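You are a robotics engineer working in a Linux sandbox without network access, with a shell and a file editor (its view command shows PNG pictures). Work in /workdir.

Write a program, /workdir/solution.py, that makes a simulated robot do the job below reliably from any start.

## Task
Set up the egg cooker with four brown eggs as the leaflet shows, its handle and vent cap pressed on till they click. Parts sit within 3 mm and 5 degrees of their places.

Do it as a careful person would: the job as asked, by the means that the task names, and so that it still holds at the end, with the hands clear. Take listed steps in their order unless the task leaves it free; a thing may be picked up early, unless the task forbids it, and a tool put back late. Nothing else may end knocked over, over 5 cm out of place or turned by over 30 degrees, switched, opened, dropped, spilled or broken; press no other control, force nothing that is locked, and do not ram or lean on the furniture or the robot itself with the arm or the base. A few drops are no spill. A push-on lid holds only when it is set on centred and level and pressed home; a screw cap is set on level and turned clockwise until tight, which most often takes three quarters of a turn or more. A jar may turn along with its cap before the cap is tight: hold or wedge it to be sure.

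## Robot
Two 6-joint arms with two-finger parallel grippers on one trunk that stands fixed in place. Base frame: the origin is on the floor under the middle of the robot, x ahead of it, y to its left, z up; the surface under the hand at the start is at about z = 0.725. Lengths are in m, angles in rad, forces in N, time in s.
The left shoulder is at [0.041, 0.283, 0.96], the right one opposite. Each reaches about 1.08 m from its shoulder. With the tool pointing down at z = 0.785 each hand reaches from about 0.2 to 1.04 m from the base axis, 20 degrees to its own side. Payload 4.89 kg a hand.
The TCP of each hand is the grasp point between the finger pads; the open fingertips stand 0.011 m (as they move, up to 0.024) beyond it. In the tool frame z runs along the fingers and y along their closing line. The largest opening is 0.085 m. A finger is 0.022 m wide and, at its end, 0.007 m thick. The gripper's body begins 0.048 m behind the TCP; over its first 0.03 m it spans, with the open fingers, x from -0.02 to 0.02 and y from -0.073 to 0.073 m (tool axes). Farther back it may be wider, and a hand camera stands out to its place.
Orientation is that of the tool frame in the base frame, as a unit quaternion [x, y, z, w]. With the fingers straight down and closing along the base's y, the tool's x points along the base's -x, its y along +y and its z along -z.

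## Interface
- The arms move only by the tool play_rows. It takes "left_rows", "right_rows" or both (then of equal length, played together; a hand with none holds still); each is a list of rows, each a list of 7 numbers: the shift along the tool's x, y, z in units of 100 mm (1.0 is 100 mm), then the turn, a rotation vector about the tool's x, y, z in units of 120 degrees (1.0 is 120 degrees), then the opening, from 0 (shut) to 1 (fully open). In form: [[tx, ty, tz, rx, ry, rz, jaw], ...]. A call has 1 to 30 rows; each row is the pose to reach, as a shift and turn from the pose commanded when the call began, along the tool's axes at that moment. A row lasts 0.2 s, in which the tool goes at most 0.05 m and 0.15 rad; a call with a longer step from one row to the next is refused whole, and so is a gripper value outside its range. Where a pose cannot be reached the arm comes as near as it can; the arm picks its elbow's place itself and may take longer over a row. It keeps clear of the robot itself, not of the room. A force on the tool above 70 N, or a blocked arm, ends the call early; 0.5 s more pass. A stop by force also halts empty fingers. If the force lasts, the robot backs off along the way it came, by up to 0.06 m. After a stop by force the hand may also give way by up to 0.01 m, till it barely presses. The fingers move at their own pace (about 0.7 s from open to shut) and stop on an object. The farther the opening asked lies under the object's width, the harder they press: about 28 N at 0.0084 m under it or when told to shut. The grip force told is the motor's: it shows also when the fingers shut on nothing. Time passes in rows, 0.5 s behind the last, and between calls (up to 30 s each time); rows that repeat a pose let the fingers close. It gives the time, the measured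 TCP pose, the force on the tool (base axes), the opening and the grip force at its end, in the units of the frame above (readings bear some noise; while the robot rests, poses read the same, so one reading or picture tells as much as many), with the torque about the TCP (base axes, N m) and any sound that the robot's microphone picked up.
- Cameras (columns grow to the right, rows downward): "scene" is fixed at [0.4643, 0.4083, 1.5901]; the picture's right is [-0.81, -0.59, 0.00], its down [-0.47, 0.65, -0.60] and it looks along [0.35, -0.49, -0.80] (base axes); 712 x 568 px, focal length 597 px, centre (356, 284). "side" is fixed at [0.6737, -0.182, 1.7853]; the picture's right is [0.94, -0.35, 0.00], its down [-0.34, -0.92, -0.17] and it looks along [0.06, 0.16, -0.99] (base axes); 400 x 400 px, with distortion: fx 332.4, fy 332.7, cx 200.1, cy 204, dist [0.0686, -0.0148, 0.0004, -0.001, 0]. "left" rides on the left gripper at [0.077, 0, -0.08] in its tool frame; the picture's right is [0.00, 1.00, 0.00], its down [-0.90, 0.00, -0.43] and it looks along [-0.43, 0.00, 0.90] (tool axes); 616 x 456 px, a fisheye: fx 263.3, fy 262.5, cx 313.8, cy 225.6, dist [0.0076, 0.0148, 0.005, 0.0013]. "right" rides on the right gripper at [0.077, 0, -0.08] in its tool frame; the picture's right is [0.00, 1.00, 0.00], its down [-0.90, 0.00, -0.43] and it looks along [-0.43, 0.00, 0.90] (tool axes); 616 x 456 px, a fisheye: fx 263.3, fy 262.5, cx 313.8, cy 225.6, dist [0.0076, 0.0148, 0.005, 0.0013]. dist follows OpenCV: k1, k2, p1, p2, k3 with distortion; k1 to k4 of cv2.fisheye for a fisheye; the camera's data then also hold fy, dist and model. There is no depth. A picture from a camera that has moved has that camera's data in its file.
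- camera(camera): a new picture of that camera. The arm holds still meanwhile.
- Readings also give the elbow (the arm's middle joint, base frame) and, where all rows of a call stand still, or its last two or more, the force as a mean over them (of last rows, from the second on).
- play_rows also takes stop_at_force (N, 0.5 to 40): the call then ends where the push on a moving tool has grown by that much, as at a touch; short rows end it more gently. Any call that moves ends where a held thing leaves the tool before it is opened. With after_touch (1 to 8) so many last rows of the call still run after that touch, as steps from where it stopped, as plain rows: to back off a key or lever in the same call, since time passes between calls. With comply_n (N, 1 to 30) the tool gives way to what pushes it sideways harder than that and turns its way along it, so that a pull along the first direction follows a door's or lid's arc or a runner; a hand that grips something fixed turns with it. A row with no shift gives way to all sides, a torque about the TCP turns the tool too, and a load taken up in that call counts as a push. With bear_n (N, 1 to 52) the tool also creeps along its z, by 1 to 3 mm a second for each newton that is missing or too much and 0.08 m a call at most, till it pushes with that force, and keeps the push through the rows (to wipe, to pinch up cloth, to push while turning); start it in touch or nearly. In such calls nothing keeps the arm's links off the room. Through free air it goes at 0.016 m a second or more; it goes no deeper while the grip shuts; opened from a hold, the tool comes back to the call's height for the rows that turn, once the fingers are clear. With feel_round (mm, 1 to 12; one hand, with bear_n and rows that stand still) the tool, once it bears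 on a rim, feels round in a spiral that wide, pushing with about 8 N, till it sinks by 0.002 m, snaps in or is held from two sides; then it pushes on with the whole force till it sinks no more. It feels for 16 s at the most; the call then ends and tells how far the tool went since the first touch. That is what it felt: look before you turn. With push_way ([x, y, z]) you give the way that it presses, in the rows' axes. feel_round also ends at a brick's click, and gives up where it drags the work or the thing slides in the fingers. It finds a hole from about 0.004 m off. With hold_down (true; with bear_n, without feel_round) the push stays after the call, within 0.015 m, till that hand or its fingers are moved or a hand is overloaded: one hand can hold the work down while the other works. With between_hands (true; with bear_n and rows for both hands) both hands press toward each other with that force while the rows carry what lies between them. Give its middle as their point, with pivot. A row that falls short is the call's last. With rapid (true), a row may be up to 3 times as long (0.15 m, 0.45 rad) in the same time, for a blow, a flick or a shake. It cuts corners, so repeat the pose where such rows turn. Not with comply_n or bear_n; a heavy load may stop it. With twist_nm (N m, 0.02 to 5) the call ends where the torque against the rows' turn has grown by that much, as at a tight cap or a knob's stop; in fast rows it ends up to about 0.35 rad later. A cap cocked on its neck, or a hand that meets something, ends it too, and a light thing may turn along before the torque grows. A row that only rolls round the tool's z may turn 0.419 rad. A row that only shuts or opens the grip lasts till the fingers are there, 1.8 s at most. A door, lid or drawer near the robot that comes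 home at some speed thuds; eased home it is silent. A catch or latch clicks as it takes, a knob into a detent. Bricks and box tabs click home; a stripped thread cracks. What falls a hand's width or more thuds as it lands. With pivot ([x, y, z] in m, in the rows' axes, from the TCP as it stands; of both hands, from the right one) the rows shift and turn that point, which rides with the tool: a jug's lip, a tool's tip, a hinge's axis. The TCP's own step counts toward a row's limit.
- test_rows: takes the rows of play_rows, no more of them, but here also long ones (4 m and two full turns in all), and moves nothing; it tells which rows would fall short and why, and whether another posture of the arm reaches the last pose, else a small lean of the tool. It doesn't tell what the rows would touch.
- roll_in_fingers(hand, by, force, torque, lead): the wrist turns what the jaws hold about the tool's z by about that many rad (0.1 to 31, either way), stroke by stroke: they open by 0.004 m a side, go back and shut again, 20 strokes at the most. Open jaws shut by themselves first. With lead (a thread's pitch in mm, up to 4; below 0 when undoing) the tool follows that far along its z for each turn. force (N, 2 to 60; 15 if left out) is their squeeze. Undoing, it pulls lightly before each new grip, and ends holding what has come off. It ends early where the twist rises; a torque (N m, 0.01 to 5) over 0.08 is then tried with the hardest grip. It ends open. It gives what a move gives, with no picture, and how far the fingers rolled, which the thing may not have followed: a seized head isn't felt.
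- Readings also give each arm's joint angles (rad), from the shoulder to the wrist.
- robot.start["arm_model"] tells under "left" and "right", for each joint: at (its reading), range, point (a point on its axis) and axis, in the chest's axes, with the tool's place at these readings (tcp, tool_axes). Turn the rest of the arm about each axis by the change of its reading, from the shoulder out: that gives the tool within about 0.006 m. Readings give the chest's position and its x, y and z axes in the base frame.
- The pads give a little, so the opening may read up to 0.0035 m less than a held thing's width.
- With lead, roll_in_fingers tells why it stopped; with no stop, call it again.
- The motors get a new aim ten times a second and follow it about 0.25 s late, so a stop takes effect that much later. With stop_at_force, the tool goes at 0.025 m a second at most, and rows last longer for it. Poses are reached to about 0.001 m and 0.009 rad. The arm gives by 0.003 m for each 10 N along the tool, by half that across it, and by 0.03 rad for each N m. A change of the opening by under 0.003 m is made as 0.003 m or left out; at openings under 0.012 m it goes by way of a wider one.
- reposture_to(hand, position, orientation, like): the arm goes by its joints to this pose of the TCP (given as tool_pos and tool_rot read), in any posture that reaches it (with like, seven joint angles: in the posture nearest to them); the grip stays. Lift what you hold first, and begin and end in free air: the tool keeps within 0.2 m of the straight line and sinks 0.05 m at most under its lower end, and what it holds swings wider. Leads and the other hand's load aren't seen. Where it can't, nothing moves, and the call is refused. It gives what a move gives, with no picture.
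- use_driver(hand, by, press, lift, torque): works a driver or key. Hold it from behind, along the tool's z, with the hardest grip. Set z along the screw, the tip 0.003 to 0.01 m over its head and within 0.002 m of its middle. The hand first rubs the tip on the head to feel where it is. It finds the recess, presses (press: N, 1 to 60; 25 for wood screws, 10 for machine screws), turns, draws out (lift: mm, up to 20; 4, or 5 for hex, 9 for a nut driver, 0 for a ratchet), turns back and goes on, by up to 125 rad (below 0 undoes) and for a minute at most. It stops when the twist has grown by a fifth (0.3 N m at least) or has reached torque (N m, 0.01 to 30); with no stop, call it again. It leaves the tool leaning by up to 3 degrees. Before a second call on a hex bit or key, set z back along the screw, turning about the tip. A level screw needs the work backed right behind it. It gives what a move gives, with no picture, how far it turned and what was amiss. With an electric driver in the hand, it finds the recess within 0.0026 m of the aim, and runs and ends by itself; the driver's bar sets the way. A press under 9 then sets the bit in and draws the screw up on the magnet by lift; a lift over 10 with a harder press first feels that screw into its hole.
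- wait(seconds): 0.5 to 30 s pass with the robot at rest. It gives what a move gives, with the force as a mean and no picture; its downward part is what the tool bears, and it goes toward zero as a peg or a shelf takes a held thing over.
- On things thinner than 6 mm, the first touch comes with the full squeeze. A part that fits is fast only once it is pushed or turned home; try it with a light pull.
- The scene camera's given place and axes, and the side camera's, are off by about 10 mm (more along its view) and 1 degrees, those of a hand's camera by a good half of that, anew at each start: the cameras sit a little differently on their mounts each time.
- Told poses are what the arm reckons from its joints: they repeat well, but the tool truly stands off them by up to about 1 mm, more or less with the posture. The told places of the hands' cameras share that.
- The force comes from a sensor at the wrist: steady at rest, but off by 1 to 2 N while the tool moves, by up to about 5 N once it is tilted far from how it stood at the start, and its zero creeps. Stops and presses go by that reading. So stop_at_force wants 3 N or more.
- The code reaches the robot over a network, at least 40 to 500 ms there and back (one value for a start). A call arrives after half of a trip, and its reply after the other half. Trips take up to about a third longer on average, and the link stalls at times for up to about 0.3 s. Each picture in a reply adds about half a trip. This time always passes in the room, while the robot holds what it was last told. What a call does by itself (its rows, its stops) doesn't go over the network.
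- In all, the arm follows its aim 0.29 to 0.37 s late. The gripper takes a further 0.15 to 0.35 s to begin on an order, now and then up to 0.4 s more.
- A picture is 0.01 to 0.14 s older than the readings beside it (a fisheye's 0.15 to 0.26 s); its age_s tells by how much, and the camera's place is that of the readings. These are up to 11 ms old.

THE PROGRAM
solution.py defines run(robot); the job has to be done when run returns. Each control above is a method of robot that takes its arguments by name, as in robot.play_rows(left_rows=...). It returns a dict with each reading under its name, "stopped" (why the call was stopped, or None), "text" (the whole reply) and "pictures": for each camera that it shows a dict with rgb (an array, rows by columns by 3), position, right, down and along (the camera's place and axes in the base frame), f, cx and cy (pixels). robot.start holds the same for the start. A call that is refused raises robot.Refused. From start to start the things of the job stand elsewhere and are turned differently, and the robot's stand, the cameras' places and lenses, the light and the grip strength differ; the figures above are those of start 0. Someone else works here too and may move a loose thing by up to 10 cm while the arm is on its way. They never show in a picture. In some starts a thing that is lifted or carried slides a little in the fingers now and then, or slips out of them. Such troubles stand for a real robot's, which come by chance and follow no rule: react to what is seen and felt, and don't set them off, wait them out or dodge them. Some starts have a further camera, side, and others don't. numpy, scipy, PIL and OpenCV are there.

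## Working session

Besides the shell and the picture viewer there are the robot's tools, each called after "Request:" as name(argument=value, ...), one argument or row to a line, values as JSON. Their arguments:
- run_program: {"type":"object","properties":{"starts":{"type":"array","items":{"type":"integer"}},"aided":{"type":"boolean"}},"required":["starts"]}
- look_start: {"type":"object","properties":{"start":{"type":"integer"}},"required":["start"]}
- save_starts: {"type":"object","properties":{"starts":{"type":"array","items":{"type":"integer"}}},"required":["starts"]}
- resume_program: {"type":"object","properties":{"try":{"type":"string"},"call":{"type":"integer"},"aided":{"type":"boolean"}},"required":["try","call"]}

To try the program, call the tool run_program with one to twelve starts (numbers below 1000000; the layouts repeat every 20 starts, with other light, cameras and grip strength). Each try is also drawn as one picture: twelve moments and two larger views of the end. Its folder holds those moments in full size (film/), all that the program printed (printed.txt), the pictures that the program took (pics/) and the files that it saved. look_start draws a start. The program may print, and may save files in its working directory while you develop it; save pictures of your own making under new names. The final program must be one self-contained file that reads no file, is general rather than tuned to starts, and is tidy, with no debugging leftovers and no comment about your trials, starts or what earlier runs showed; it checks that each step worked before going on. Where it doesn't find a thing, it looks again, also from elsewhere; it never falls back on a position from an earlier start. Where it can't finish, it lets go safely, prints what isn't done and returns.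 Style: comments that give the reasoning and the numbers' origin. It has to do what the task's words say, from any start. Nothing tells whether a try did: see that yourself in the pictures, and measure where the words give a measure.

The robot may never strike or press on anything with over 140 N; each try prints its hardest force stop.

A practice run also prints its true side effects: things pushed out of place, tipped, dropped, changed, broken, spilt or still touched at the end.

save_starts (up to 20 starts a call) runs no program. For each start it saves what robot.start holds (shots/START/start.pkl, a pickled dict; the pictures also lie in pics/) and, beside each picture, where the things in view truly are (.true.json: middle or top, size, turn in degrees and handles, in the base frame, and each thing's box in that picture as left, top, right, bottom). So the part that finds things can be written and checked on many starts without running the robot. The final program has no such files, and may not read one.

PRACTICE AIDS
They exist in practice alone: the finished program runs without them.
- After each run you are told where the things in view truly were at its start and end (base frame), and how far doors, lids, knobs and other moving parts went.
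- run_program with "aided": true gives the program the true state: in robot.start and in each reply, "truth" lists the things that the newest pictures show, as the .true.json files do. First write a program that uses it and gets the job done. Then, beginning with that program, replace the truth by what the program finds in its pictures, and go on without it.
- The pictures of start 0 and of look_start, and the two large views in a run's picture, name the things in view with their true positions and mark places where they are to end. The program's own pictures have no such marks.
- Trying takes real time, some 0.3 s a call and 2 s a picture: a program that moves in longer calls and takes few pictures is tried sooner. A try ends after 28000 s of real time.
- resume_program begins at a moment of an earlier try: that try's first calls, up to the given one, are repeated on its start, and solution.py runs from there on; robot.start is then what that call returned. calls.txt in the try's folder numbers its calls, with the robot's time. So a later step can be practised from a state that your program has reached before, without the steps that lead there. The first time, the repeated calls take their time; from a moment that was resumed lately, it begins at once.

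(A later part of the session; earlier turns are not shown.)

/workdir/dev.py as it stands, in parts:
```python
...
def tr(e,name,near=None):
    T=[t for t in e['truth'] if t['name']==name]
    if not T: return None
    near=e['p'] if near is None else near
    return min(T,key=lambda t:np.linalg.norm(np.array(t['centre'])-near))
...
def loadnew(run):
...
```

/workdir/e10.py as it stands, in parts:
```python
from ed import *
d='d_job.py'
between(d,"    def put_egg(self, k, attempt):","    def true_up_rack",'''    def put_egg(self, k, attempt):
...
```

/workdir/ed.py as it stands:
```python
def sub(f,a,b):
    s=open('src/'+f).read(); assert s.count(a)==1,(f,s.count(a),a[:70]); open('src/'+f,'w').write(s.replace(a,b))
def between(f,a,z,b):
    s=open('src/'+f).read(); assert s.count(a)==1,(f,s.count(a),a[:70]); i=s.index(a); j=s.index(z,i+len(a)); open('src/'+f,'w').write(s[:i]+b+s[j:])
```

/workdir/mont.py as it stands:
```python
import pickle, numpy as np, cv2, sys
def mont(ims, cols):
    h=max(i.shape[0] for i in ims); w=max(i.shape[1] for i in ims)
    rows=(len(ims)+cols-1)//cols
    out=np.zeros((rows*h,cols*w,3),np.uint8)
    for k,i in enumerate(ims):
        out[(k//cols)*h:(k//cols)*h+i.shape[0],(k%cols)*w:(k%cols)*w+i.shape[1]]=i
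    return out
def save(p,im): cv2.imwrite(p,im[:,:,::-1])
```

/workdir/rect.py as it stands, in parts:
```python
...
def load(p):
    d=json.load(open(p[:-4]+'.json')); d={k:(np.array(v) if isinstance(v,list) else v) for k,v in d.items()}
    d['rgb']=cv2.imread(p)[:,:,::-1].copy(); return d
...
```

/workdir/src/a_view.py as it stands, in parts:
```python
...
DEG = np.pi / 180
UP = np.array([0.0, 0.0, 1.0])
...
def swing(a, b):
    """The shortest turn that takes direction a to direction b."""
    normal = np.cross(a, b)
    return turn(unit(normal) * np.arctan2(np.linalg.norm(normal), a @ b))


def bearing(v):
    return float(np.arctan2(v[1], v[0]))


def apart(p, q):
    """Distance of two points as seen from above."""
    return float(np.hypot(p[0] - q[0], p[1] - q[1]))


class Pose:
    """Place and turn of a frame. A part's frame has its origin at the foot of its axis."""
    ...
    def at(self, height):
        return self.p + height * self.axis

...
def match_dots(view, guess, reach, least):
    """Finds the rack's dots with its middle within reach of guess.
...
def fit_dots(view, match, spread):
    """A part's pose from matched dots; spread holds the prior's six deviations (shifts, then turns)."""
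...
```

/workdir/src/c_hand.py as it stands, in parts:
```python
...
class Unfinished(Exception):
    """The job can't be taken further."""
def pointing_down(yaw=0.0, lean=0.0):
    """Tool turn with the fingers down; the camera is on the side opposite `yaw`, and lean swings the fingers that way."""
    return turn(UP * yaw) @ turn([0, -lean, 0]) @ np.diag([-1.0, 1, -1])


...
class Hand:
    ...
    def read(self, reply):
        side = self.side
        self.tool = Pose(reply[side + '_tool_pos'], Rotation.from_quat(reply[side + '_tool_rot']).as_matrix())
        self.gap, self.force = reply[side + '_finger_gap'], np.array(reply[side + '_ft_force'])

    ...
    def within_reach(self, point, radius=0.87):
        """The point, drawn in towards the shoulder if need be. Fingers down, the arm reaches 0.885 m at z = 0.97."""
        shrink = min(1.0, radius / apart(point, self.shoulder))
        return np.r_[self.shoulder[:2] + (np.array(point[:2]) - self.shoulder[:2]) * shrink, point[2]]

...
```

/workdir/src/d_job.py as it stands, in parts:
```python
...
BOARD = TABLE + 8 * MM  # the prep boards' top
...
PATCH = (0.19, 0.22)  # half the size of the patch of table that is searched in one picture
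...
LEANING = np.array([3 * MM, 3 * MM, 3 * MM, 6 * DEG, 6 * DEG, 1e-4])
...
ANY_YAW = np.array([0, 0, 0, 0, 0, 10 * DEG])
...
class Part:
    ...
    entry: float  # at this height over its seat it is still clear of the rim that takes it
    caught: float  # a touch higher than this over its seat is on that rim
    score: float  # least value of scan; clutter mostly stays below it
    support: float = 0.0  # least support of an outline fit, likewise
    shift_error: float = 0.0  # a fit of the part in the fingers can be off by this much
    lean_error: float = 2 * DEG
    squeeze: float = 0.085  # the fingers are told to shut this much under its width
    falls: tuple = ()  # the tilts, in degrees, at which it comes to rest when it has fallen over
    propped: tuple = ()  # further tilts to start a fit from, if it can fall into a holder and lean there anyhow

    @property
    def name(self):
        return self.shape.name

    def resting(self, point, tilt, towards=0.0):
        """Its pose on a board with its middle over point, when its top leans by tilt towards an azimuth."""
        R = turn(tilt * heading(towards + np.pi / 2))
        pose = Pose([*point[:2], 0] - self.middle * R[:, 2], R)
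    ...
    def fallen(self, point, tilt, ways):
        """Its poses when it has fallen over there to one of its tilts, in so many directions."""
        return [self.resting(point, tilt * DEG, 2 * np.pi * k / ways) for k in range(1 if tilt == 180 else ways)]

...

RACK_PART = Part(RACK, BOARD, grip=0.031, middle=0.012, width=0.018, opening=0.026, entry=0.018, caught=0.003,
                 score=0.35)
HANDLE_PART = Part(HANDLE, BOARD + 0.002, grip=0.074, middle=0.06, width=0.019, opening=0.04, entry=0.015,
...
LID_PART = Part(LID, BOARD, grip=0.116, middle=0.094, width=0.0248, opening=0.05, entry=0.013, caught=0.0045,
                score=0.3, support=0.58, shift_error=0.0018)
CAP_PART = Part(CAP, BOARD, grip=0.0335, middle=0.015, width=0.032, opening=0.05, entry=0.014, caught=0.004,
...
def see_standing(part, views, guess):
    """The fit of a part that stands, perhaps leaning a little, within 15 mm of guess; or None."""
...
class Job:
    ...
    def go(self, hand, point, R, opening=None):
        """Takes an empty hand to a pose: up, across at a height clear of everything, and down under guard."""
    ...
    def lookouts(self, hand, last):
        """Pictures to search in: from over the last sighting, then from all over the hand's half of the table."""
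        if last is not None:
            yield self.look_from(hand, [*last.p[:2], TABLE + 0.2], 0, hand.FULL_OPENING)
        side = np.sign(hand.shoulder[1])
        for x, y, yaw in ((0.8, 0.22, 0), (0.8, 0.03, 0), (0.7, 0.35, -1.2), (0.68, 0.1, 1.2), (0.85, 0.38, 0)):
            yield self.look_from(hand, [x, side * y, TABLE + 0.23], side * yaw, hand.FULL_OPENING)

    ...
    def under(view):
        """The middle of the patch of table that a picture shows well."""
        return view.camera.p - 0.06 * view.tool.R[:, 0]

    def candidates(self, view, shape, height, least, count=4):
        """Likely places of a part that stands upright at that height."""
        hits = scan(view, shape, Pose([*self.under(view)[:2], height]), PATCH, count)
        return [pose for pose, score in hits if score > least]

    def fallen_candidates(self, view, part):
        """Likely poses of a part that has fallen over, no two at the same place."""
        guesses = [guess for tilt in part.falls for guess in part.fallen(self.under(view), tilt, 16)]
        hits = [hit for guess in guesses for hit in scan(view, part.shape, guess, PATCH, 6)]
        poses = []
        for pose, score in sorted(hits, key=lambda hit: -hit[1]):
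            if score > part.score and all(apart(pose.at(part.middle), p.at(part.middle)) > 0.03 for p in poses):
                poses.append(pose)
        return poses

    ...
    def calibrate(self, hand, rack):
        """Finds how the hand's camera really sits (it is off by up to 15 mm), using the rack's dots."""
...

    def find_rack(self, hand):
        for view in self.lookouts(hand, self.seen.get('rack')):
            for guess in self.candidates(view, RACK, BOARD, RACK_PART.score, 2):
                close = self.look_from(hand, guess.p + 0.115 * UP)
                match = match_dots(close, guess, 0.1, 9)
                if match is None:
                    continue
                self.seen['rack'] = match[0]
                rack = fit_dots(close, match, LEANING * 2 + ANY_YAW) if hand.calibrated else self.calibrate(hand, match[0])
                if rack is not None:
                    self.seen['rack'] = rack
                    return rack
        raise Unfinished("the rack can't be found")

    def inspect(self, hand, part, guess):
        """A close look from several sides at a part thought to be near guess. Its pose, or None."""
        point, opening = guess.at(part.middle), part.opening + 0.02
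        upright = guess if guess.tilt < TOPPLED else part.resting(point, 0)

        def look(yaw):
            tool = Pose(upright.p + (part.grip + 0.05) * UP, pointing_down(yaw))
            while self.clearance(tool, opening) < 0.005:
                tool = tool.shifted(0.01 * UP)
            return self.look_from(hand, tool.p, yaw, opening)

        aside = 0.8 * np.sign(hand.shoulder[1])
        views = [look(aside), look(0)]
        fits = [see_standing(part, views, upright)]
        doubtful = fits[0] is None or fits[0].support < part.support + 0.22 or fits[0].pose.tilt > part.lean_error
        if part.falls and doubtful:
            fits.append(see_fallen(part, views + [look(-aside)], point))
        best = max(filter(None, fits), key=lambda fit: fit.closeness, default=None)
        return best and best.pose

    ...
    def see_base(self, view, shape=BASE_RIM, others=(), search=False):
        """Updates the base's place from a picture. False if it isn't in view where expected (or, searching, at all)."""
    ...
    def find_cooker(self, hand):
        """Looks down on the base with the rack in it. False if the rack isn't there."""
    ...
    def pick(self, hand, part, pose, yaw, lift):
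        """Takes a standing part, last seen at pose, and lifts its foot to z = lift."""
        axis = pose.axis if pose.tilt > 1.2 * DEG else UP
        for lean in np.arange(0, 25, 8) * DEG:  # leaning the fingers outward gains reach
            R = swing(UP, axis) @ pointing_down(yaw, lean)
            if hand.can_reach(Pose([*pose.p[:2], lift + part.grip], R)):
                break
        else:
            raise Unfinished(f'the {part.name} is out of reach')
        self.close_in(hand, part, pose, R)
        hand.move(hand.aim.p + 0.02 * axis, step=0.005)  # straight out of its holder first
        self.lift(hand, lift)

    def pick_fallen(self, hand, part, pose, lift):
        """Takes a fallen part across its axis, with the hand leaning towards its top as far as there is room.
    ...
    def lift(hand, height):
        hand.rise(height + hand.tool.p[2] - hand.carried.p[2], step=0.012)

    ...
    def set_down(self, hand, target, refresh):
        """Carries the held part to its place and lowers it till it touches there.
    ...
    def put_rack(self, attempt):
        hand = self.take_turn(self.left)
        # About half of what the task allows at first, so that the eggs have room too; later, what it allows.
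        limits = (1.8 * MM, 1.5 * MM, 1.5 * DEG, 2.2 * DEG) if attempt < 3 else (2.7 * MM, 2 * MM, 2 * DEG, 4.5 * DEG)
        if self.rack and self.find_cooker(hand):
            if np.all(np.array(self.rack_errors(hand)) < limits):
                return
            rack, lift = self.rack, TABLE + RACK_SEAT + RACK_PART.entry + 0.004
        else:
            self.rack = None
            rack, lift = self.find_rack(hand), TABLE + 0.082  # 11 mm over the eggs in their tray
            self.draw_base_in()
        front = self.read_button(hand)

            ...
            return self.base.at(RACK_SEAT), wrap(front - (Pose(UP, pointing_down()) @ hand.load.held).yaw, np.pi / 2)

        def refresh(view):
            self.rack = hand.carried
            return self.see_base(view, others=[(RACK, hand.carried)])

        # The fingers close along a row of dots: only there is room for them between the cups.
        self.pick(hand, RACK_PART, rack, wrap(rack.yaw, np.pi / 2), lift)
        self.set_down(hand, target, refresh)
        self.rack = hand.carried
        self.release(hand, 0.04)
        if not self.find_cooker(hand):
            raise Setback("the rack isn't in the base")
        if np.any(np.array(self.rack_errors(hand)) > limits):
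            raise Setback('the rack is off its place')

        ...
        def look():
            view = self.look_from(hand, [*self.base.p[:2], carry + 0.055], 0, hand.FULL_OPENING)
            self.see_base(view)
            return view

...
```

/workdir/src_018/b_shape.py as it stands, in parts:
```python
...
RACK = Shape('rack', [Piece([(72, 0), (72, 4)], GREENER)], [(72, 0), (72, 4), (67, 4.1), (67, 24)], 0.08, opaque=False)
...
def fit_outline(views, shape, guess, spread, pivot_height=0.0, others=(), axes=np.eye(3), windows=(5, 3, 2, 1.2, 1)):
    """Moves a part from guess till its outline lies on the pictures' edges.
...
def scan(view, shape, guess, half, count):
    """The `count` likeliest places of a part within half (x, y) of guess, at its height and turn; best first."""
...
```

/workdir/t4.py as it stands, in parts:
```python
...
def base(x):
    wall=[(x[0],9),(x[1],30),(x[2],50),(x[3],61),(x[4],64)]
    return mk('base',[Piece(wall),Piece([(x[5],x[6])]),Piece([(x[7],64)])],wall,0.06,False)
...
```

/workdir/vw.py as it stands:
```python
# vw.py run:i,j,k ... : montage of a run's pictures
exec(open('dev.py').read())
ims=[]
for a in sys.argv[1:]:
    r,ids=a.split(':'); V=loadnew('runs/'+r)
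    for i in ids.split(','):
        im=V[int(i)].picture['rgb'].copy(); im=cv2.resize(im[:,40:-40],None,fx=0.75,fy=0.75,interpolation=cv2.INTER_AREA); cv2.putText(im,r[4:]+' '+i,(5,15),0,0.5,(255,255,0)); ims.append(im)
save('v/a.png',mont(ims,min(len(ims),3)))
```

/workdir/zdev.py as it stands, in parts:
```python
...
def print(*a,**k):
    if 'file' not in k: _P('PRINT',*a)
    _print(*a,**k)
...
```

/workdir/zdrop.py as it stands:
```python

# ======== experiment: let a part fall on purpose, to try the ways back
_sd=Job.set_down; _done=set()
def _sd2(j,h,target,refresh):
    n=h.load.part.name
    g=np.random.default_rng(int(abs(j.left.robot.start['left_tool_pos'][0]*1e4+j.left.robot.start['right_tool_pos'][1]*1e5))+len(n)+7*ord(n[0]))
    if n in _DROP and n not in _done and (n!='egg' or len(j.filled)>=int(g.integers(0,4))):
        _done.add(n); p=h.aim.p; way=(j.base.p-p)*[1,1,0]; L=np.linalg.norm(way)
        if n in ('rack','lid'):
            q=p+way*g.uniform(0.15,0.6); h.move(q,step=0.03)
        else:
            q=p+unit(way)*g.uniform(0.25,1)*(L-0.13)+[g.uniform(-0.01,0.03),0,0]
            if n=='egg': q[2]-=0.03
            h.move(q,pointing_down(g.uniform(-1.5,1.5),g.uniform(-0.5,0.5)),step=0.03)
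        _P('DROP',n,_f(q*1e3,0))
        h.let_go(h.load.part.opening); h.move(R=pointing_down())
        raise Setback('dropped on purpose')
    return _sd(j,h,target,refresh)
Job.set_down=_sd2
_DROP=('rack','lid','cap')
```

Request:
run_program(
  starts=[4,5,6,7],
  aided=true,
)

```text
start 4: the program ran to its end; ended at 522 s after 314 calls; force stops 0; side effects: none; picture: runs/021_start4/film.png
truly, at the start (base frame, m): egg cooker base middle [0.808, -0.084, 0.757], turned -98.0 degrees; egg rack middle [0.876, 0.2, 0.745], turned -99.0 degrees; brown egg middle [0.693, 0.277, 0.767], turned -99.0 degrees; brown egg middle [0.767, 0.265, 0.767], turned -99.0 degrees; brown egg middle [0.681, 0.203, 0.767], turned -99.0 degrees; brown egg middle [0.756, 0.191, 0.767], turned -99.0 degrees; dome lid middle [0.808, -0.36, 0.786], turned -96.0 degrees; rack handle middle [0.66, -0.284, 0.769], turned -96.0 degrees; steam vent cap middle [0.649, -0.394, 0.745], turned -96.0 degrees; grey prep board middle [0.749, -0.354, 0.735], turned -96.0 degrees; white prep board middle [0.803, 0.222, 0.741], turned -99.0 degrees; yellow beaker middle [0.885, -0.55, 0.769], turned -90.0 degrees
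truly, at the end (base frame, m): egg cooker base middle [0.752, -0.085, 0.757], turned -99.0 degrees; egg rack middle [0.752, -0.085, 0.787], turned -99.0 degrees; brown egg middle [0.788, -0.059, 0.809], turned -65.0 degrees; brown egg middle [0.778, -0.121, 0.809], turned -153.0 degrees; brown egg middle [0.716, -0.111, 0.809], turned -63.0 degrees; brown egg middle [0.726, -0.049, 0.809], turned -153.0 degrees; dome lid middle [0.78, -0.235, 0.813], turned -98.0 degrees; rack handle middle [0.752, -0.085, 0.823], turned -97.0 degrees; steam vent cap middle [0.649, -0.394, 0.745], turned -96.0 degrees; grey prep board middle [0.749, -0.354, 0.735], turned -96.0 degrees; white prep board middle [0.803, 0.222, 0.741], turned -99.0 degrees; yellow beaker middle [0.885, -0.55, 0.769], turned -90.0 degrees
rack into the base: dropped on purpose
lid onto the base: dropped on purpose
Stopped: the lid can't be found. Not done: lid onto the base, vent cap onto the lid

start 5: the program ran to its end; ended at 706 s after 389 calls; force stops 0; side effects: none; picture: runs/021_start5/film.png
truly, at the start (base frame, m): egg cooker base middle [0.841, -0.039, 0.757], turned -79.0 degrees; egg rack middle [0.875, 0.198, 0.745], turned -95.0 degrees; brown egg middle [0.688, 0.263, 0.767], turned -95.0 degrees; brown egg middle [0.763, 0.256, 0.767], turned -95.0 degrees; brown egg middle [0.681, 0.189, 0.767], turned -95.0 degrees; brown egg middle [0.756, 0.182, 0.767], turned -95.0 degrees; dome lid middle [0.811, -0.303, 0.786], turned -94.0 degrees; rack handle middle [0.66, -0.232, 0.769], turned -94.0 degrees; steam vent cap middle [0.653, -0.341, 0.745], turned -94.0 degrees; grey prep board middle [0.751, -0.298, 0.735], turned -94.0 degrees; white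 prep board middle [0.802, 0.215, 0.741], turned -95.0 degrees
truly, at the end (base frame, m): egg cooker base middle [0.784, -0.042, 0.757], turned -81.0 degrees; egg rack middle [0.785, -0.042, 0.787], turned -81.0 degrees; brown egg middle [0.811, -0.006, 0.809], turned -41.0 degrees; brown egg middle [0.821, -0.068, 0.809], turned -132.0 degrees; brown egg middle [0.759, -0.078, 0.809], turned -42.0 degrees; brown egg middle [0.749, -0.016, 0.809], turned -132.0 degrees; dome lid middle [0.783, -0.042, 0.834], turned -95.0 degrees; rack handle middle [0.785, -0.042, 0.823], turned -94.0 degrees; steam vent cap middle [0.783, -0.042, 0.891], turned 110.0 degrees; grey prep board middle [0.751, -0.298, 0.735], turned -94.0 degrees; white prep board middle [0.802, 0.215, 0.741], turned -95.0 degrees; yellow beaker middle [0.885, -0.55, 0.769], turned -90.0 degrees
rack into the base: dropped on purpose
lid onto the base: dropped on purpose
vent cap onto the lid: dropped on purpose
The cap has fallen over.
The cap has fallen over.
The egg cooker is set up.

start 6: the program ran to its end; ended at 515 s after 309 calls; force stops 0; side effects: none; picture: runs/021_start6/film.png
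truly, at the start (base frame, m): egg cooker base middle [0.784, -0.067, 0.757], turned -84.0 degrees; egg rack middle [0.874, 0.178, 0.745], turned -104.0 degrees; brown egg middle [0.699, 0.272, 0.767], turned -104.0 degrees; brown egg middle [0.772, 0.253, 0.767], turned -104.0 degrees; brown egg middle [0.68, 0.2, 0.767], turned -104.0 degrees; brown egg middle [0.753, 0.181, 0.767], turned -104.0 degrees; dome lid middle [0.82, -0.33, 0.786], turned -75.0 degrees; rack handle middle [0.655, -0.311, 0.769], turned -75.0 degrees; steam vent cap middle [0.683, -0.418, 0.745], turned -75.0 degrees; grey prep board middle [0.762, -0.345, 0.735], turned -75.0 degrees; white prep board middle [0.803, 0.207, 0.741], turned -104.0 degrees; yellow beaker middle [0.885, -0.55, 0.769], turned -90.0 degrees
truly, at the end (base frame, m): egg cooker base middle [0.765, -0.066, 0.757], turned -83.0 degrees; egg rack middle [0.766, -0.064, 0.787], turned -82.0 degrees; brown egg middle [0.801, -0.09, 0.809], turned -133.0 degrees; brown egg middle [0.793, -0.029, 0.809], turned -50.0 degrees; brown egg middle [0.73, -0.037, 0.809], turned -141.0 degrees; brown egg middle [0.739, -0.1, 0.809], turned -52.0 degrees; dome lid middle [0.783, -0.221, 0.812], turned -69.0 degrees; rack handle middle [0.766, -0.064, 0.823], turned -74.0 degrees; steam vent cap middle [0.683, -0.418, 0.745], turned -75.0 degrees; grey prep board middle [0.762, -0.345, 0.735], turned -75.0 degrees; white prep board middle [0.803, 0.206, 0.741], turned -104.0 degrees; yellow beaker middle [0.885, -0.55, 0.769], turned -90.0 degrees
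rack into the base: dropped on purpose
lid onto the base: the lid slipped out of the fingers
lid onto the base: dropped on purpose
Stopped: the lid can't be found. Not done: lid onto the base, vent cap onto the lid

start 7: the program ran to its end; ended at 135 s after 65 calls; force stops 0; side effects: none; picture: runs/021_start7/film.png
truly, at the start (base frame, m): egg cooker base middle [0.827, -0.039, 0.757], turned -92.0 degrees; egg rack middle [0.88, 0.176, 0.745], turned -96.0 degrees; brown egg middle [0.694, 0.245, 0.767], turned -96.0 degrees; brown egg middle [0.768, 0.237, 0.767], turned -96.0 degrees; brown egg middle [0.685, 0.171, 0.767], turned -96.0 degrees; brown egg middle [0.76, 0.162, 0.767], turned -96.0 degrees; dome lid middle [0.868, -0.313, 0.786], turned -107.0 degrees; rack handle middle [0.737, -0.211, 0.769], turned -107.0 degrees; steam vent cap middle [0.705, -0.316, 0.745], turned -107.0 degrees; grey prep board middle [0.81, -0.296, 0.735], turned -107.0 degrees; white prep board middle [0.806, 0.195, 0.741], turned -96.0 degrees; yellow beaker middle [0.885, -0.55, 0.769], turned -90.0 degrees; green beaker middle [0.98, -0.505, 0.769], turned -90.0 degrees
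truly, at the end (base frame, m): egg cooker base middle [0.783, -0.043, 0.757], turned -95.0 degrees; egg rack middle [0.841, 0.088, 0.774], turned -95.0 degrees; brown egg middle [0.694, 0.245, 0.767], turned -96.0 degrees; brown egg middle [0.768, 0.237, 0.767], turned -96.0 degrees; brown egg middle [0.685, 0.171, 0.767], turned -96.0 degrees; brown egg middle [0.76, 0.162, 0.767], turned -96.0 degrees; dome lid middle [0.868, -0.313, 0.786], turned -107.0 degrees; rack handle middle [0.737, -0.211, 0.769], turned -107.0 degrees; steam vent cap middle [0.705, -0.316, 0.745], turned -107.0 degrees; grey prep board middle [0.81, -0.296, 0.735], turned -107.0 degrees; white prep board middle [0.806, 0.195, 0.741], turned -96.0 degrees; yellow beaker middle [0.885, -0.55, 0.769], turned -90.0 degrees
rack into the base: dropped on purpose
Stopped: the rack can't be found. Not done: rack into the base, handle into the rack, egg 1 into its cup, egg 2 into its cup, egg 3 into its cup, egg 4 into its cup, eggs checked, rack centred, lid onto the base, vent cap onto the lid
```

```bash
cd /workdir && for n in 4 6; do sed -n '/DROP lid/,$p' runs/021_start$n/trace.txt | grep -E 'look|scan lid|fit lid' | sed -E 's/ +/ /g; s/ tyaw.*//' | cut -c1-150 | head -8; done;  sed -n '/DROP rack/,$p' runs/021_start7/trace.txt | grep -E 'look|scan rack|dots' | sed -E 's/ +/ /g; s/ tyaw.*//' | cut -c1-150 | head -14; for n in 4 5 6; do sed -n '/DROP rack/,/GRIPPED/p' runs/021_start$n/trace.txt | grep -E 'DROP|dots' | sed -E 's/ +/ /g; s/ tyaw.*//' | cut -c1-150 | head -4; done
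```

```text
 414.4 look #88 call 266 right [808.5 -361.0 925.1] yaw 0
 414.4 scan lid 88 [791 -241]0.26 [785 -201]0.25 [789 -211]0.25 [821 -545]0.24 [815 -201]0.17
 419.4 look #89 call 268 right [799.9 -219.6 955.3] yaw 0
 419.4 scan lid 89 [756 -77]0.33 [786 -227]0.28 [758 -57]0.28 [728 -59]0.20 [820 -51]0.19
 424.9 look #90 call 270 right [799.0 -30.3 955.2] yaw 0
 424.9 scan lid 90 [753 -90]0.45 [753 -76]0.38 [705 188]0.31 [725 -82]0.23 [727 -126]0.20
 430.3 look #91 call 272 right [693.6 177.4 899.7] yaw -46
 432.7 look #92 call 274 right [693.1 176.8 899.6] yaw 0
 426.7 look #90 call 273 right [822.2 -329.3 925.2] yaw 0
 426.7 scan lid 90 [791 -224]0.27 [783 -196]0.26 [823 -532]0.20 [871 -510]0.18 [855 -512]0.17
 431.4 look #91 call 275 right [799.8 -220.2 955.1] yaw 0
 431.4 scan lid 91 [771 -46]0.36 [759 -64]0.31 [777 -64]0.28 [757 -38]0.25 [783 -216]0.25
 436.7 look #92 call 277 right [799.9 -29.4 955.5] yaw -0
 436.7 scan lid 92 [769 -68]0.42 [759 -58]0.39 [715 186]0.27 [783 -246]0.23 [795 -230]0.22
 443.1 look #93 call 279 right [700.6 -349.9 954.9] yaw 69
 443.1 scan lid 93 [798 -221]0.30 [810 -181]0.21 [794 -179]0.21 [806 -191]0.20 [806 -171]0.19
 88.5 look #13 call 45 left [880.0 175.9 925.3] yaw 0
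 88.5 scan rack 13 [835 76]0.34 [849 44]0.31
 92.3 look #14 call 47 left [800.7 219.8 954.5] yaw 0
 92.3 scan rack 14 [847 76]0.45 [867 40]0.30
 99.6 look #15 call 50 left [846.8 76.3 848.1] yaw 0
 103.8 look #16 call 53 left [800.1 30.3 955.2] yaw 0
 103.8 scan rack 16 [849 96]0.36 [871 86]0.32
 111.0 look #17 call 56 left [848.9 95.9 847.9] yaw 0
 116.5 look #18 call 59 left [700.2 350.3 954.4] yaw -69
 116.5 scan rack 18 [687 247]0.12 [869 143]0.12
 124.9 look #19 call 62 left [680.0 99.9 954.7] yaw 69
 124.9 scan rack 19 [860 103]0.30 [874 81]0.28
 129.7 look #20 call 64 left [849.8 380.6 954.6] yaw -0
 129.7 scan rack 20 [1027 448]0.15 [893 226]0.12
 66.1 DROP rack [823 78 839]
 79.1 dots 14 15 [822.5 78.6 730.8] lean[-0.5 -4.6] yaw -9.1 | err[-0.5 -0.3 -0.3] ttilt 5
 89.0 dots 16 12 [822.6 78.4 730.8] lean[-0.5 -4.6] yaw -9.0 | err[-0.5 -0.6 -0.3] ttilt 5
 91.9 dots 17 9 [822.7 78.2 731.0] lean[-0.5 -4.6] yaw -9.0 | err[-0.4 -0.8 -0.0] ttilt 5
 70.5 DROP rack [845 120 838]
 83.4 dots 14 15 [845.3 120.0 732.8] lean[-0.2 -0.1] yaw -5.3 | err[-0.7 -0.0 -0.2] ttilt 0
 94.1 dots 16 12 [845.2 119.9 732.9] lean[-0.2 -0.1] yaw -5.3 | err[-0.8 -0.1 -0.1] ttilt 0
 97.2 dots 17 9 [844.9 119.9 732.9] lean[-0.2 -0.1] yaw -5.4 | err[-1.1 -0.1 -0.1] ttilt 0
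 65.8 DROP rack [826 72 838]
 78.0 dots 14 13 [832.9 79.6 732.2] lean[-1.7 -5.9] yaw -14.0 | err[0.5 0.4 0.1] ttilt 6
 87.7 dots 16 13 [832.5 79.6 732.2] lean[-1.7 -5.9] yaw -14.0 | err[0.2 0.3 0.2] ttilt 6
 90.5 dots 17 10 [832.6 79.3 732.2] lean[-1.7 -5.9] yaw -14.1 | err[0.2 0.1 0.2] ttilt 6
```

```bash
cd /workdir && python3 vw.py 021_start4:88,89 021_start6:90 021_start7:13,14,15; python3 - <<'EOF'
import pickle
for r,i,n in (('021_start4',89,'dome lid'),('021_start6',91,'dome lid'),('021_start7',15,'egg rack')):
    L=pickle.load(open('/workdir/runs/'+r+'/log.pkl','rb')); print([(t['centre'],t['tilt']) for t in L[i]['truth'] if t['name']==n])
EOF
```

```text
[([0.78, -0.235, 0.813], 23)]
[([0.783, -0.221, 0.812], 23)]
[([0.841, 0.088, 0.774], 26)]
```

View /workdir/v/a.png

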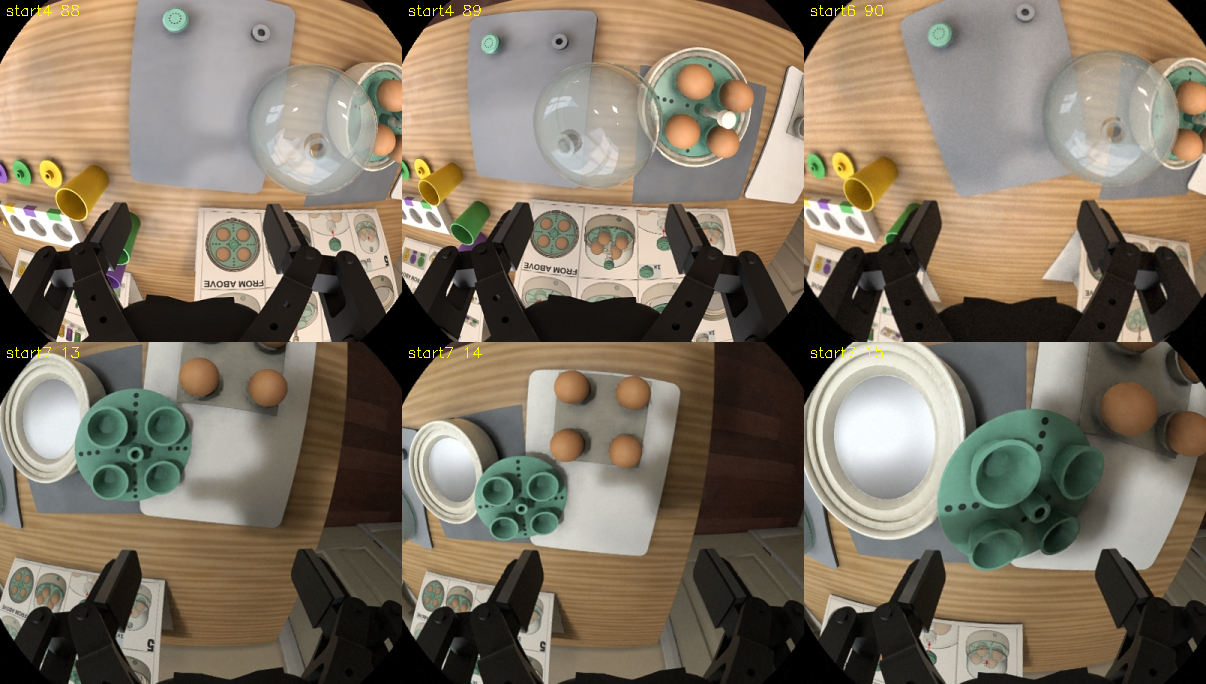

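```bash
cd /workdir && cat > t39.py <<'EOF'
exec(open('dev.py').read())
J=Job.__new__(Job)
def show(p,t,h): return f'{(p.at(h)-t["centre"])*1e3} t{p.tilt/DEG:.0f}>{bearing(p.axis)/DEG:.0f}'
for run,ids,part,name in (('021_start4',(88,89),LID_PART,'dome lid'),('021_start6',(90,91),LID_PART,'dome lid'),('021_start7',(13,14,16),RACK_PART,'egg rack')):
    V=loadnew('runs/'+run); part.falls=(12,23); h=part.shape.height/2
    for i in ids:
        v=V[i]; t=tr(V.L[ids[1]],name); t0=time.time()
        guesses = [guess for tilt in part.falls for guess in part.fallen(J.under(v), tilt, 12)]
        hits = sorted([hit for guess in guesses for hit in scan(v, part.shape, guess, PATCH, 2)],key=lambda h:-h[1])
        print(run,i,round(time.time()-t0),'s',[f'{s:.2f} '+show(p,t,h) for p,s in hits[:3]])
        g=min([p for p,s in hits[:8]],key=lambda p:(apart(p.at(h),t['centre'])>0.03))
        if part is LID_PART:
            f=see_standing(part,[V[ids[0]],V[ids[1]]],g); print('   ',f and (round(f.support,2),show(f.pose,t,h)))
        else:
            m=match_dots(v,g,0.03,9); print('    direct',m and len(m[1]), m and show(fit_dots(v,m,LEANING*2+ANY_YAW),t,h))
            f=fit_outline([v,V[15]],RACK,g,LEANING*2,windows=(10,6,4,2,1)); m=match_dots(V[15],f.pose,0.1,9); print('   ',round(f.support,2),show(f.pose,t,h),m and len(m[1]),m and show(fit_dots(V[15],m,LEANING*2+ANY_YAW),t,h))
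            m=match_dots(V[15],g,0.1,9); print('    close direct',m and len(m[1]))
EOF
python3 t39.py
```

```text
021_start4 88 67 s ['0.38 [ 0.74 -1.43 -0.22] t23>-90', '0.33 [ -1.54  -4.11 -11.76] t12>-60', '0.33 [ -2.69  26.47 -11.76] t12>180']
    (np.float64(0.59), '[ 1.61 -0.46 -4.22] t22>-82')
021_start4 89 73 s ['0.45 [-34.43 138.25 -11.76] t12>-150', '0.43 [-29.85 149.4  -11.76] t12>90', '0.43 [-27.27 136.25 -11.76] t12>-30']
    None
021_start6 90 76 s ['0.43 [ 2.32 -0.48  0.78] t23>-90', '0.31 [14.38 19.37  0.78] t23>30', '0.31 [ -3.12  27.42 -10.76] t12>180']
    (np.float64(0.61), '[ 1.   -0.13  0.77] t23>-85')
021_start6 91 70 s ['0.43 [-16.37 141.98 -10.76] t12>-60', '0.42 [-11.51 146.84 -10.76] t12>-30', '0.39 [-10.65 148.56 -10.76] t12>-0']
    None
021_start7 13 31 s ['0.69 [-10.    -3.79  -1.82] t23>120', '0.68 [-4.   -1.79 -1.82] t23>90', '0.68 [-14.    -7.79  -1.82] t23>150']
    direct 12 [-1.89 -0.27  0.43] t25>95
    0.42 [-11.38  -1.39  -1.04] t27>127 None None
    close direct None
021_start7 14 29 s ['0.62 [ 2.24 -2.35 -1.82] t23>60', '0.61 [ 2.24 -2.35 -1.82] t23>90', '0.57 [-1.76 -4.35 -1.82] t23>120']
    direct 12 [ 1.08 -0.56  0.52] t26>65
    0.66 [ 0.6   0.51 -0.18] t26>65 None None
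    close direct 9
021_start7 16 33 s ['0.54 [ 2.06  0.38 -1.82] t23>60', '0.52 [ 4.06  4.38 -1.82] t23>90', '0.45 [  6.06   6.38 -14.29] t12>60']
    direct None None
    0.7 [ 0.63  0.5  -0.05] t26>65 None None
    close direct 9
```

```bash
cd /workdir && cat > e11.py <<'EOF'
from ed import *
d='d_job.py'
sub(d,"""    propped: tuple = ()  # further tilts to start a fit from, if it can fall into a holder and lean there anyhow
""","""    propped: tuple = ()  # tilts at which it may lean in a holder or on the base's rim
""")
sub(d,"caught=0.003,\n                 score=0.35)","caught=0.003,\n                 score=0.35, propped=(12, 25))")
sub(d,"score=0.3, support=0.58, shift_error=0.0018)","score=0.3, support=0.58, shift_error=0.0018, propped=(11, 23))")
sub(d,"""        guesses = [guess for tilt in part.falls for guess in part.fallen(self.under(view), tilt, 16)]
""","""        guesses = [guess for tilt in part.falls or part.propped for guess in part.fallen(self.under(view), tilt, 16)]
""")
between(d,"    def find_rack(self, hand):","    def inspect(",'''    def find_rack(self, hand):
        """The pose of the rack outside the base. The second search takes in a rack that leans on something."""
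        for thorough in (False, True):
            for view in self.lookouts(hand, self.seen.get('rack')):
                guesses = (self.fallen_candidates(view, RACK_PART)[:2] if thorough
                           else self.candidates(view, RACK, BOARD, RACK_PART.score, 2))
                for guess in guesses:
                    R = swing(UP, guess.axis) @ pointing_down()
                    self.go(hand, hand.within_reach(guess.at(0.115)), R)
                    close = hand.look()
                    if thorough:
                        guess = fit_outline([view, close], RACK, guess, 2 * LEANING, windows=(10, 6, 4, 2, 1)).pose
                    match = match_dots(close, guess, 0.1, 9)
                    if match is None:
                        continue
                    self.seen['rack'] = match[0]
                    rack = (fit_dots(close, match, 2 * LEANING + ANY_YAW) if hand.calibrated
                            else self.calibrate(hand, match[0]))
                    if rack is not None:
                        self.seen['rack'] = rack
                        return rack
        raise Unfinished("the rack can't be found")

''')
sub(d,"tool = Pose(upright.p + (part.grip + 0.05) * UP, pointing_down(yaw))","tool = Pose(upright.at(part.grip) + 0.05 * UP, pointing_down(yaw))")
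sub(d,"""        self.lift(hand, lift)

    def pick_fallen""","""        self.lift(hand, lift + part.shape.radius * np.sin(pose.tilt))  # its lower edge has to clear things too

    def pick_fallen""")
sub(d,"        if self.rack and self.find_cooker(hand):\n","        if attempt and self.base and self.find_cooker(hand):\n")
sub(d,"""        def refresh(view):
            self.rack = hand.carried
            return self.see_base(view, others=[(RACK, hand.carried)])

""","")
sub(d,"self.set_down(hand, target, refresh)\n        self.rack","self.set_down(hand, target, lambda view: self.see_base(view, others=[(RACK, hand.carried)]))\n        self.rack")
EOF
python3 e11.py;  sed -i "s/g.uniform(0.15,0.6)/g.uniform(0.15,0.6) if n=='lid' else p+way*g.uniform(0.35,0.95)/" zdrop.py; ./mk.sh zdev.py zdrop.py; grep -n "uniform(0.15" zdrop.py
```

```text
1618 solution.py
10:            q=p+way*g.uniform(0.15,0.6) if n=='lid' else p+way*g.uniform(0.35,0.95); h.move(q,step=0.03)
```

Request:
run_program(
  starts=[4,6,7,8],
  aided=true,
)

```text
start 4: the program ran to its end; ended at 816 s after 362 calls; force stops 0; side effects: cooker vent on the floor; picture: runs/022_start4/film.png
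truly, at the start (base frame, m): egg cooker base middle [0.808, -0.084, 0.757], turned -98.0 degrees; egg rack middle [0.876, 0.2, 0.745], turned -99.0 degrees; brown egg middle [0.693, 0.277, 0.767], turned -99.0 degrees; brown egg middle [0.767, 0.265, 0.767], turned -99.0 degrees; brown egg middle [0.681, 0.203, 0.767], turned -99.0 degrees; brown egg middle [0.756, 0.191, 0.767], turned -99.0 degrees; dome lid middle [0.808, -0.36, 0.786], turned -96.0 degrees; rack handle middle [0.66, -0.284, 0.769], turned -96.0 degrees; steam vent cap middle [0.649, -0.394, 0.745], turned -96.0 degrees; grey prep board middle [0.749, -0.354, 0.735], turned -96.0 degrees; white prep board middle [0.803, 0.222, 0.741], turned -99.0 degrees; yellow beaker middle [0.885, -0.55, 0.769], turned -90.0 degrees
truly, at the end (base frame, m): egg cooker base middle [0.754, -0.085, 0.757], turned -99.0 degrees; egg rack middle [0.755, -0.084, 0.787], turned -99.0 degrees; brown egg middle [0.781, -0.119, 0.809], turned -154.0 degrees; brown egg middle [0.729, -0.048, 0.809], turned -153.0 degrees; brown egg middle [0.791, -0.057, 0.809], turned -63.0 degrees; brown egg middle [0.719, -0.11, 0.809], turned -63.0 degrees; dome lid middle [0.754, -0.085, 0.834], turned -97.0 degrees; rack handle middle [0.755, -0.084, 0.823], turned -103.0 degrees; steam vent cap middle [0.21, -0.131, 0.018], turned 139.0 degrees; grey prep board middle [0.749, -0.354, 0.735], turned -96.0 degrees; white prep board middle [0.803, 0.221, 0.741], turned -99.0 degrees; yellow beaker middle [0.885, -0.55, 0.769], turned -90.0 degrees
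rack into the base: the rack slipped out of the fingers
lid onto the base: the lid is no longer where it was seen
lid onto the base: dropped on purpose
vent cap onto the lid: dropped on purpose
Stopped: the cap can't be found. Not done: vent cap onto the lid

start 6: the program ran to its end; ended at 1014 s after 435 calls; force stops 0; side effects: none; picture: runs/022_start6/film.png
truly, at the start (base frame, m): egg cooker base middle [0.784, -0.067, 0.757], turned -84.0 degrees; egg rack middle [0.874, 0.178, 0.745], turned -104.0 degrees; brown egg middle [0.699, 0.272, 0.767], turned -104.0 degrees; brown egg middle [0.772, 0.253, 0.767], turned -104.0 degrees; brown egg middle [0.68, 0.2, 0.767], turned -104.0 degrees; brown egg middle [0.753, 0.181, 0.767], turned -104.0 degrees; dome lid middle [0.82, -0.33, 0.786], turned -75.0 degrees; rack handle middle [0.655, -0.311, 0.769], turned -75.0 degrees; steam vent cap middle [0.683, -0.418, 0.745], turned -75.0 degrees; grey prep board middle [0.762, -0.345, 0.735], turned -75.0 degrees; white prep board middle [0.803, 0.207, 0.741], turned -104.0 degrees; yellow beaker middle [0.885, -0.55, 0.769], turned -90.0 degrees
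truly, at the end (base frame, m): egg cooker base middle [0.765, -0.065, 0.757], turned -83.0 degrees; egg rack middle [0.767, -0.065, 0.787], turned -83.0 degrees; brown egg middle [0.794, -0.03, 0.809], turned -52.0 degrees; brown egg middle [0.739, -0.1, 0.809], turned -53.0 degrees; brown egg middle [0.732, -0.037, 0.809], turned -143.0 degrees; brown egg middle [0.802, -0.09, 0.81], turned -137.0 degrees; dome lid middle [0.766, -0.065, 0.834], turned -69.0 degrees; rack handle middle [0.767, -0.065, 0.823], turned -75.0 degrees; steam vent cap middle [0.767, -0.065, 0.899], turned -101.0 degrees; grey prep board middle [0.762, -0.345, 0.735], turned -75.0 degrees; white prep board middle [0.803, 0.206, 0.741], turned -104.0 degrees; yellow beaker middle [0.885, -0.55, 0.769], turned -90.0 degrees
rack into the base: dropped on purpose
lid onto the base: dropped on purpose
vent cap onto the lid: dropped on purpose
The cap has fallen over.
No click was heard, but the cap is down on its seat.
vent cap onto the lid: the cap doesn't look to be in its place
Stopped: the cap can't be found. Not done: vent cap onto the lid

start 7: the program ran to its end; ended at 1226 s after 448 calls; force stops 0; side effects: none; picture: runs/022_start7/film.png
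truly, at the start (base frame, m): egg cooker base middle [0.827, -0.039, 0.757], turned -92.0 degrees; egg rack middle [0.88, 0.176, 0.745], turned -96.0 degrees; brown egg middle [0.694, 0.245, 0.767], turned -96.0 degrees; brown egg middle [0.768, 0.237, 0.767], turned -96.0 degrees; brown egg middle [0.685, 0.171, 0.767], turned -96.0 degrees; brown egg middle [0.76, 0.162, 0.767], turned -96.0 degrees; dome lid middle [0.868, -0.313, 0.786], turned -107.0 degrees; rack handle middle [0.737, -0.211, 0.769], turned -107.0 degrees; steam vent cap middle [0.705, -0.316, 0.745], turned -107.0 degrees; grey prep board middle [0.81, -0.296, 0.735], turned -107.0 degrees; white prep board middle [0.806, 0.195, 0.741], turned -96.0 degrees; yellow beaker middle [0.885, -0.55, 0.769], turned -90.0 degrees; green beaker middle [0.98, -0.505, 0.769], turned -90.0 degrees
truly, at the end (base frame, m): egg cooker base middle [0.784, -0.042, 0.757], turned -95.0 degrees; egg rack middle [0.784, -0.042, 0.787], turned -95.0 degrees; brown egg middle [0.75, -0.071, 0.809], turned -57.0 degrees; brown egg middle [0.813, -0.076, 0.809], turned -147.0 degrees; brown egg middle [0.818, -0.013, 0.809], turned -57.0 degrees; brown egg middle [0.756, -0.008, 0.809], turned -147.0 degrees; dome lid middle [0.784, -0.041, 0.834], turned -109.0 degrees; rack handle middle [0.784, -0.042, 0.823], turned -107.0 degrees; steam vent cap middle [0.786, -0.042, 0.899], turned 124.0 degrees; grey prep board middle [0.808, -0.297, 0.735], turned -106.0 degrees; white prep board middle [0.806, 0.195, 0.741], turned -96.0 degrees; yellow beaker middle [0.885, -0.55, 0.769], turned -90.0 degrees
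rack into the base: dropped on purpose
lid onto the base: dropped on purpose
vent cap onto the lid: dropped on purpose
The cap has fallen over.
vent cap onto the lid: the hand touched something on its way down
The cap has fallen over.
No click was heard, but the cap is down on its seat.
vent cap onto the lid: the cap doesn't look to be in its place
Stopped: the cap can't be found. Not done: vent cap onto the lid

start 8: the program ran to its end; ended at 1025 s after 494 calls; force stops 0; side effects: none; picture: runs/022_start8/film.png
truly, at the start (base frame, m): egg cooker base middle [0.876, -0.045, 0.757], turned -92.0 degrees; egg rack middle [0.877, 0.184, 0.745], turned -104.0 degrees; brown egg middle [0.702, 0.277, 0.767], turned -104.0 degrees; brown egg middle [0.775, 0.259, 0.767], turned -104.0 degrees; brown egg middle [0.684, 0.204, 0.767], turned -104.0 degrees; brown egg middle [0.757, 0.186, 0.767], turned -104.0 degrees; dome lid middle [0.861, -0.289, 0.786], turned -84.0 degrees; rack handle middle [0.701, -0.245, 0.769], turned -84.0 degrees; steam vent cap middle [0.712, -0.355, 0.745], turned -84.0 degrees; white prep board middle [0.807, 0.212, 0.741], turned -104.0 degrees; grey prep board middle [0.802, -0.295, 0.735], turned -84.0 degrees
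truly, at the end (base frame, m): egg cooker base middle [0.78, -0.047, 0.757], turned -93.0 degrees; egg rack middle [0.781, -0.045, 0.787], turned -93.0 degrees; brown egg middle [0.814, -0.015, 0.809], turned -61.0 degrees; brown egg middle [0.748, -0.075, 0.809], turned -61.0 degrees; brown egg middle [0.811, -0.078, 0.809], turned -152.0 degrees; brown egg middle [0.751, -0.013, 0.809], turned -151.0 degrees; dome lid middle [0.78, -0.046, 0.834], turned -86.0 degrees; rack handle middle [0.781, -0.045, 0.823], turned -83.0 degrees; steam vent cap middle [0.78, -0.046, 0.891], turned -82.0 degrees; grey prep board middle [0.802, -0.295, 0.735], turned -84.0 degrees; white prep board middle [0.807, 0.212, 0.741], turned -104.0 degrees; yellow beaker middle [0.885, -0.55, 0.769], turned -90.0 degrees
rack into the base: dropped on purpose
rack into the base: the rack is no longer where it was seen
rack into the base: a finger touched something beside the rack
lid onto the base: dropped on purpose
vent cap onto the lid: dropped on purpose
The cap has fallen over.
The egg cooker is set up.
```

```bash
cd /workdir && for n in 6 7; do echo "== $n"; sed -n '/DROP cap/,/be in its place/p' runs/022_start$n/trace.txt | grep -E 'FALLEN .*sup|CLOSE_IN|GRIPPED|PRINT|SLIP|STOP|bear_n|HOLD|dots .*lean' | grep -v 'fallen over' | sed -E 's/ +/ /g; s/\{.*\}//; s/ tyaw.*//' | cut -c1-135; sed -n '/be in its place/,$p' runs/022_start$n/trace.txt | grep -E 'look|cap|dots' | head -12 | sed -E 's/ +/ /g; s/\{.*\}//; s/ tyaw.*//' | cut -c1-135; done
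```

```text
== 6
 686.3 PRINT vent cap onto the lid: dropped on purpose
 706.4 FALLEN cap [122, 123, 124] sup 0.74 close 0.51 [689.4 -356.1 750.3] tilt 93.2 to 28.6| err[-6.1 -4.4 0.7] ttilt 90
 725.3 CLOSE_IN cap yaw 29 lean 45 clear 30
 741.1 GRIPPED cap lean 48
 750.5 HOLD cap [11.0 -0.1 23.8] tilt 131.9 to 179.5 | err[-0.1 -0.1 -8.4] ttilt 177
 753.3 HOLD cap [11.0 -0.1 23.8] tilt 131.9 to 179.5 | err[-0.2 0.3 -8.8] ttilt 177
 757.8 play r 10 [756.2 -65.0 902.8] e [0.0 -0.2 4.7] F [1.6 -1.0 -1.1] gap 31.2  STOP 
 757.8 HOLD cap [11.0 -0.1 23.8] tilt 131.9 to 179.5 | err[-0.4 0.2 -9.3] ttilt 177
 760.0 play r 5 [756.5 -64.6 902.0] e [0.3 0.4 -0.8] F [1.2 -1.9 12.9] gap 31.2  
 763.0 play r 5 [756.4 -64.5 901.7] e [-0.1 0.1 -0.4] F [0.6 -2.1 22.1] gap 31.2  
 766.0 play r 5 [756.4 -64.4 901.4] e [-0.1 0.1 -0.4] F [0.4 -2.6 28.1] gap 31.2  
 768.9 play r 5 [756.3 -64.4 900.2] e [-0.2 0.0 -1.4] F [2.0 -2.4 33.0] gap 31.2  
 770.1 HOLD cap [11.0 -0.1 23.8] tilt 131.9 to 179.5 | err[0.1 -0.6 -10.1] ttilt 178
 770.1 PRINT No click was heard, but the cap is down on its seat.
 779.7 PRINT vent cap onto the lid: the cap doesn't look to be in its place
 779.7 PRINT vent cap onto the lid: the cap doesn't look to be in its place
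 779.7 STEP put_cap (2,) call 402
 781.1 look #136 call 404 right [766.5 -65.1 953.0] yaw 0
 781.1 scan cap 136 [767 -65]0.58
 781.1 fit cap [136] sup 0.71 seen 0.83 [768.3 -64.4 878.5] lean[0.0 -0.0] yaw 0.0 | err[1.3 0.6 -8.5] ttilt 180
 781.1 dots 136 None None 
 785.6 look #137 call 407 right [688.6 -355.9 925.2] yaw 0
 785.6 scan cap 137 [654 -459]0.27 [612 -293]0.25 [706 -163]0.24 [524 -161]0.19 [868 -297]0.16
 790.0 look #138 call 410 right [800.5 -220.5 955.0] yaw -0
 790.0 scan cap 138 [708 -44]0.28 [710 -32]0.28 [860 -222]0.23 [800 -100]0.22 [912 -154]0.22
 793.6 look #139 call 412 right [801.0 -30.1 954.9] yaw -0
 793.6 scan cap 139 [658 139]0.30 [822 -115]0.26 [792 -99]0.24 [860 -211]0.23 [746 -165]0.22
== 7
 804.1 PRINT vent cap onto the lid: dropped on purpose
 826.5 FALLEN cap [117, 118, 119] sup 0.77 close 0.54 [726.0 -206.8 739.4] tilt 52.5 to 103.2| err[1.8 -5.5 -4.3] ttilt 127
 847.9 CLOSE_IN cap yaw 103 lean 30 clear 2
 862.0 play r 15 [718.1 -171.9 795.9] e [0.3 -0.2 3.6] F [0.3 -0.4 -0.1] gap 46.4  STOP 
 863.4 PRINT vent cap onto the lid: the hand touched something on its way down
 891.1 FALLEN cap [126, 127, 128] sup 0.79 close 0.60 [726.0 -206.7 739.8] tilt 53.2 to 104.1| err[1.7 -5.4 -4.0] ttilt 127
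 912.4 CLOSE_IN cap yaw 104 lean 0 clear 37
 933.4 GRIPPED cap lean 53
 944.1 HOLD cap [11.0 0.1 21.6] tilt 126.9 to -179.3 | err[-0.1 0.3 -6.4] ttilt 172
 948.5 HOLD cap [11.0 0.1 21.6] tilt 126.9 to -179.3 | err[-0.6 -0.4 -6.6] ttilt 172
 953.4 play r 9 [773.6 -42.1 903.4] e [-0.2 0.0 7.6] F [1.8 2.0 3.3] gap 31.6  STOP 
 953.4 HOLD cap [11.0 0.1 21.6] tilt 126.9 to -179.3 | err[-0.7 -0.2 -7.4] ttilt 172
 956.7 play r 5 [773.8 -42.2 902.8] e [0.2 -0.1 -0.6] F [1.9 1.4 12.9] gap 31.6  
 960.3 play r 5 [774.2 -41.8 901.2] e [0.4 0.4 -1.9] F [2.9 0.7 19.1] gap 31.2  
 963.9 play r 5 [774.2 -41.7 900.7] e [-0.0 0.1 -0.6] F [1.2 0.5 29.8] gap 31.2  
 967.4 play r 5 [773.9 -42.2 900.5] e [-0.4 -0.5 -0.4] F [1.9 0.5 35.1] gap 31.2  
 968.9 HOLD cap [11.0 0.1 21.6] tilt 126.9 to -179.3 | err[-0.9 -0.0 -7.7] ttilt 178
 968.9 PRINT No click was heard, but the cap is down on its seat.
 980.2 PRINT vent cap onto the lid: the cap doesn't look to be in its place
 980.2 PRINT vent cap onto the lid: the cap doesn't look to be in its place
 980.2 STEP put_cap (3,) call 415
 982.4 look #140 call 417 right [784.5 -42.0 953.3] yaw 0
 982.4 scan cap 140 [785 -42]0.59
 982.4 fit cap [140] sup 0.91 seen 0.82 [787.2 -41.8 877.9] lean[-0.0 0.0] yaw -0.0 | err[1.2 0.2 -9.1] ttilt 180
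 982.4 dots 140 None None 
 987.4 look #141 call 420 right [725.6 -206.7 925.0] yaw 0
 987.4 scan cap 141 [777 -81]0.26 [741 -9]0.25 [657 -339]0.23 [897 -151]0.22 [735 -37]0.22
 992.8 look #142 call 423 right [799.9 -220.5 955.0] yaw -0
 992.8 scan cap 142 [945 -241]0.26 [661 -341]0.26 [899 -407]0.23 [767 -83]0.22 [707 -175]0.21
 997.3 look #143 call 425 right [800.1 -30.0 955.3] yaw -0
 997.3 scan cap 143 [665 106]0.28 [873 -68]0.27 [841 -70]0.23 [799 -108]0.22 [845 -48]0.20
```

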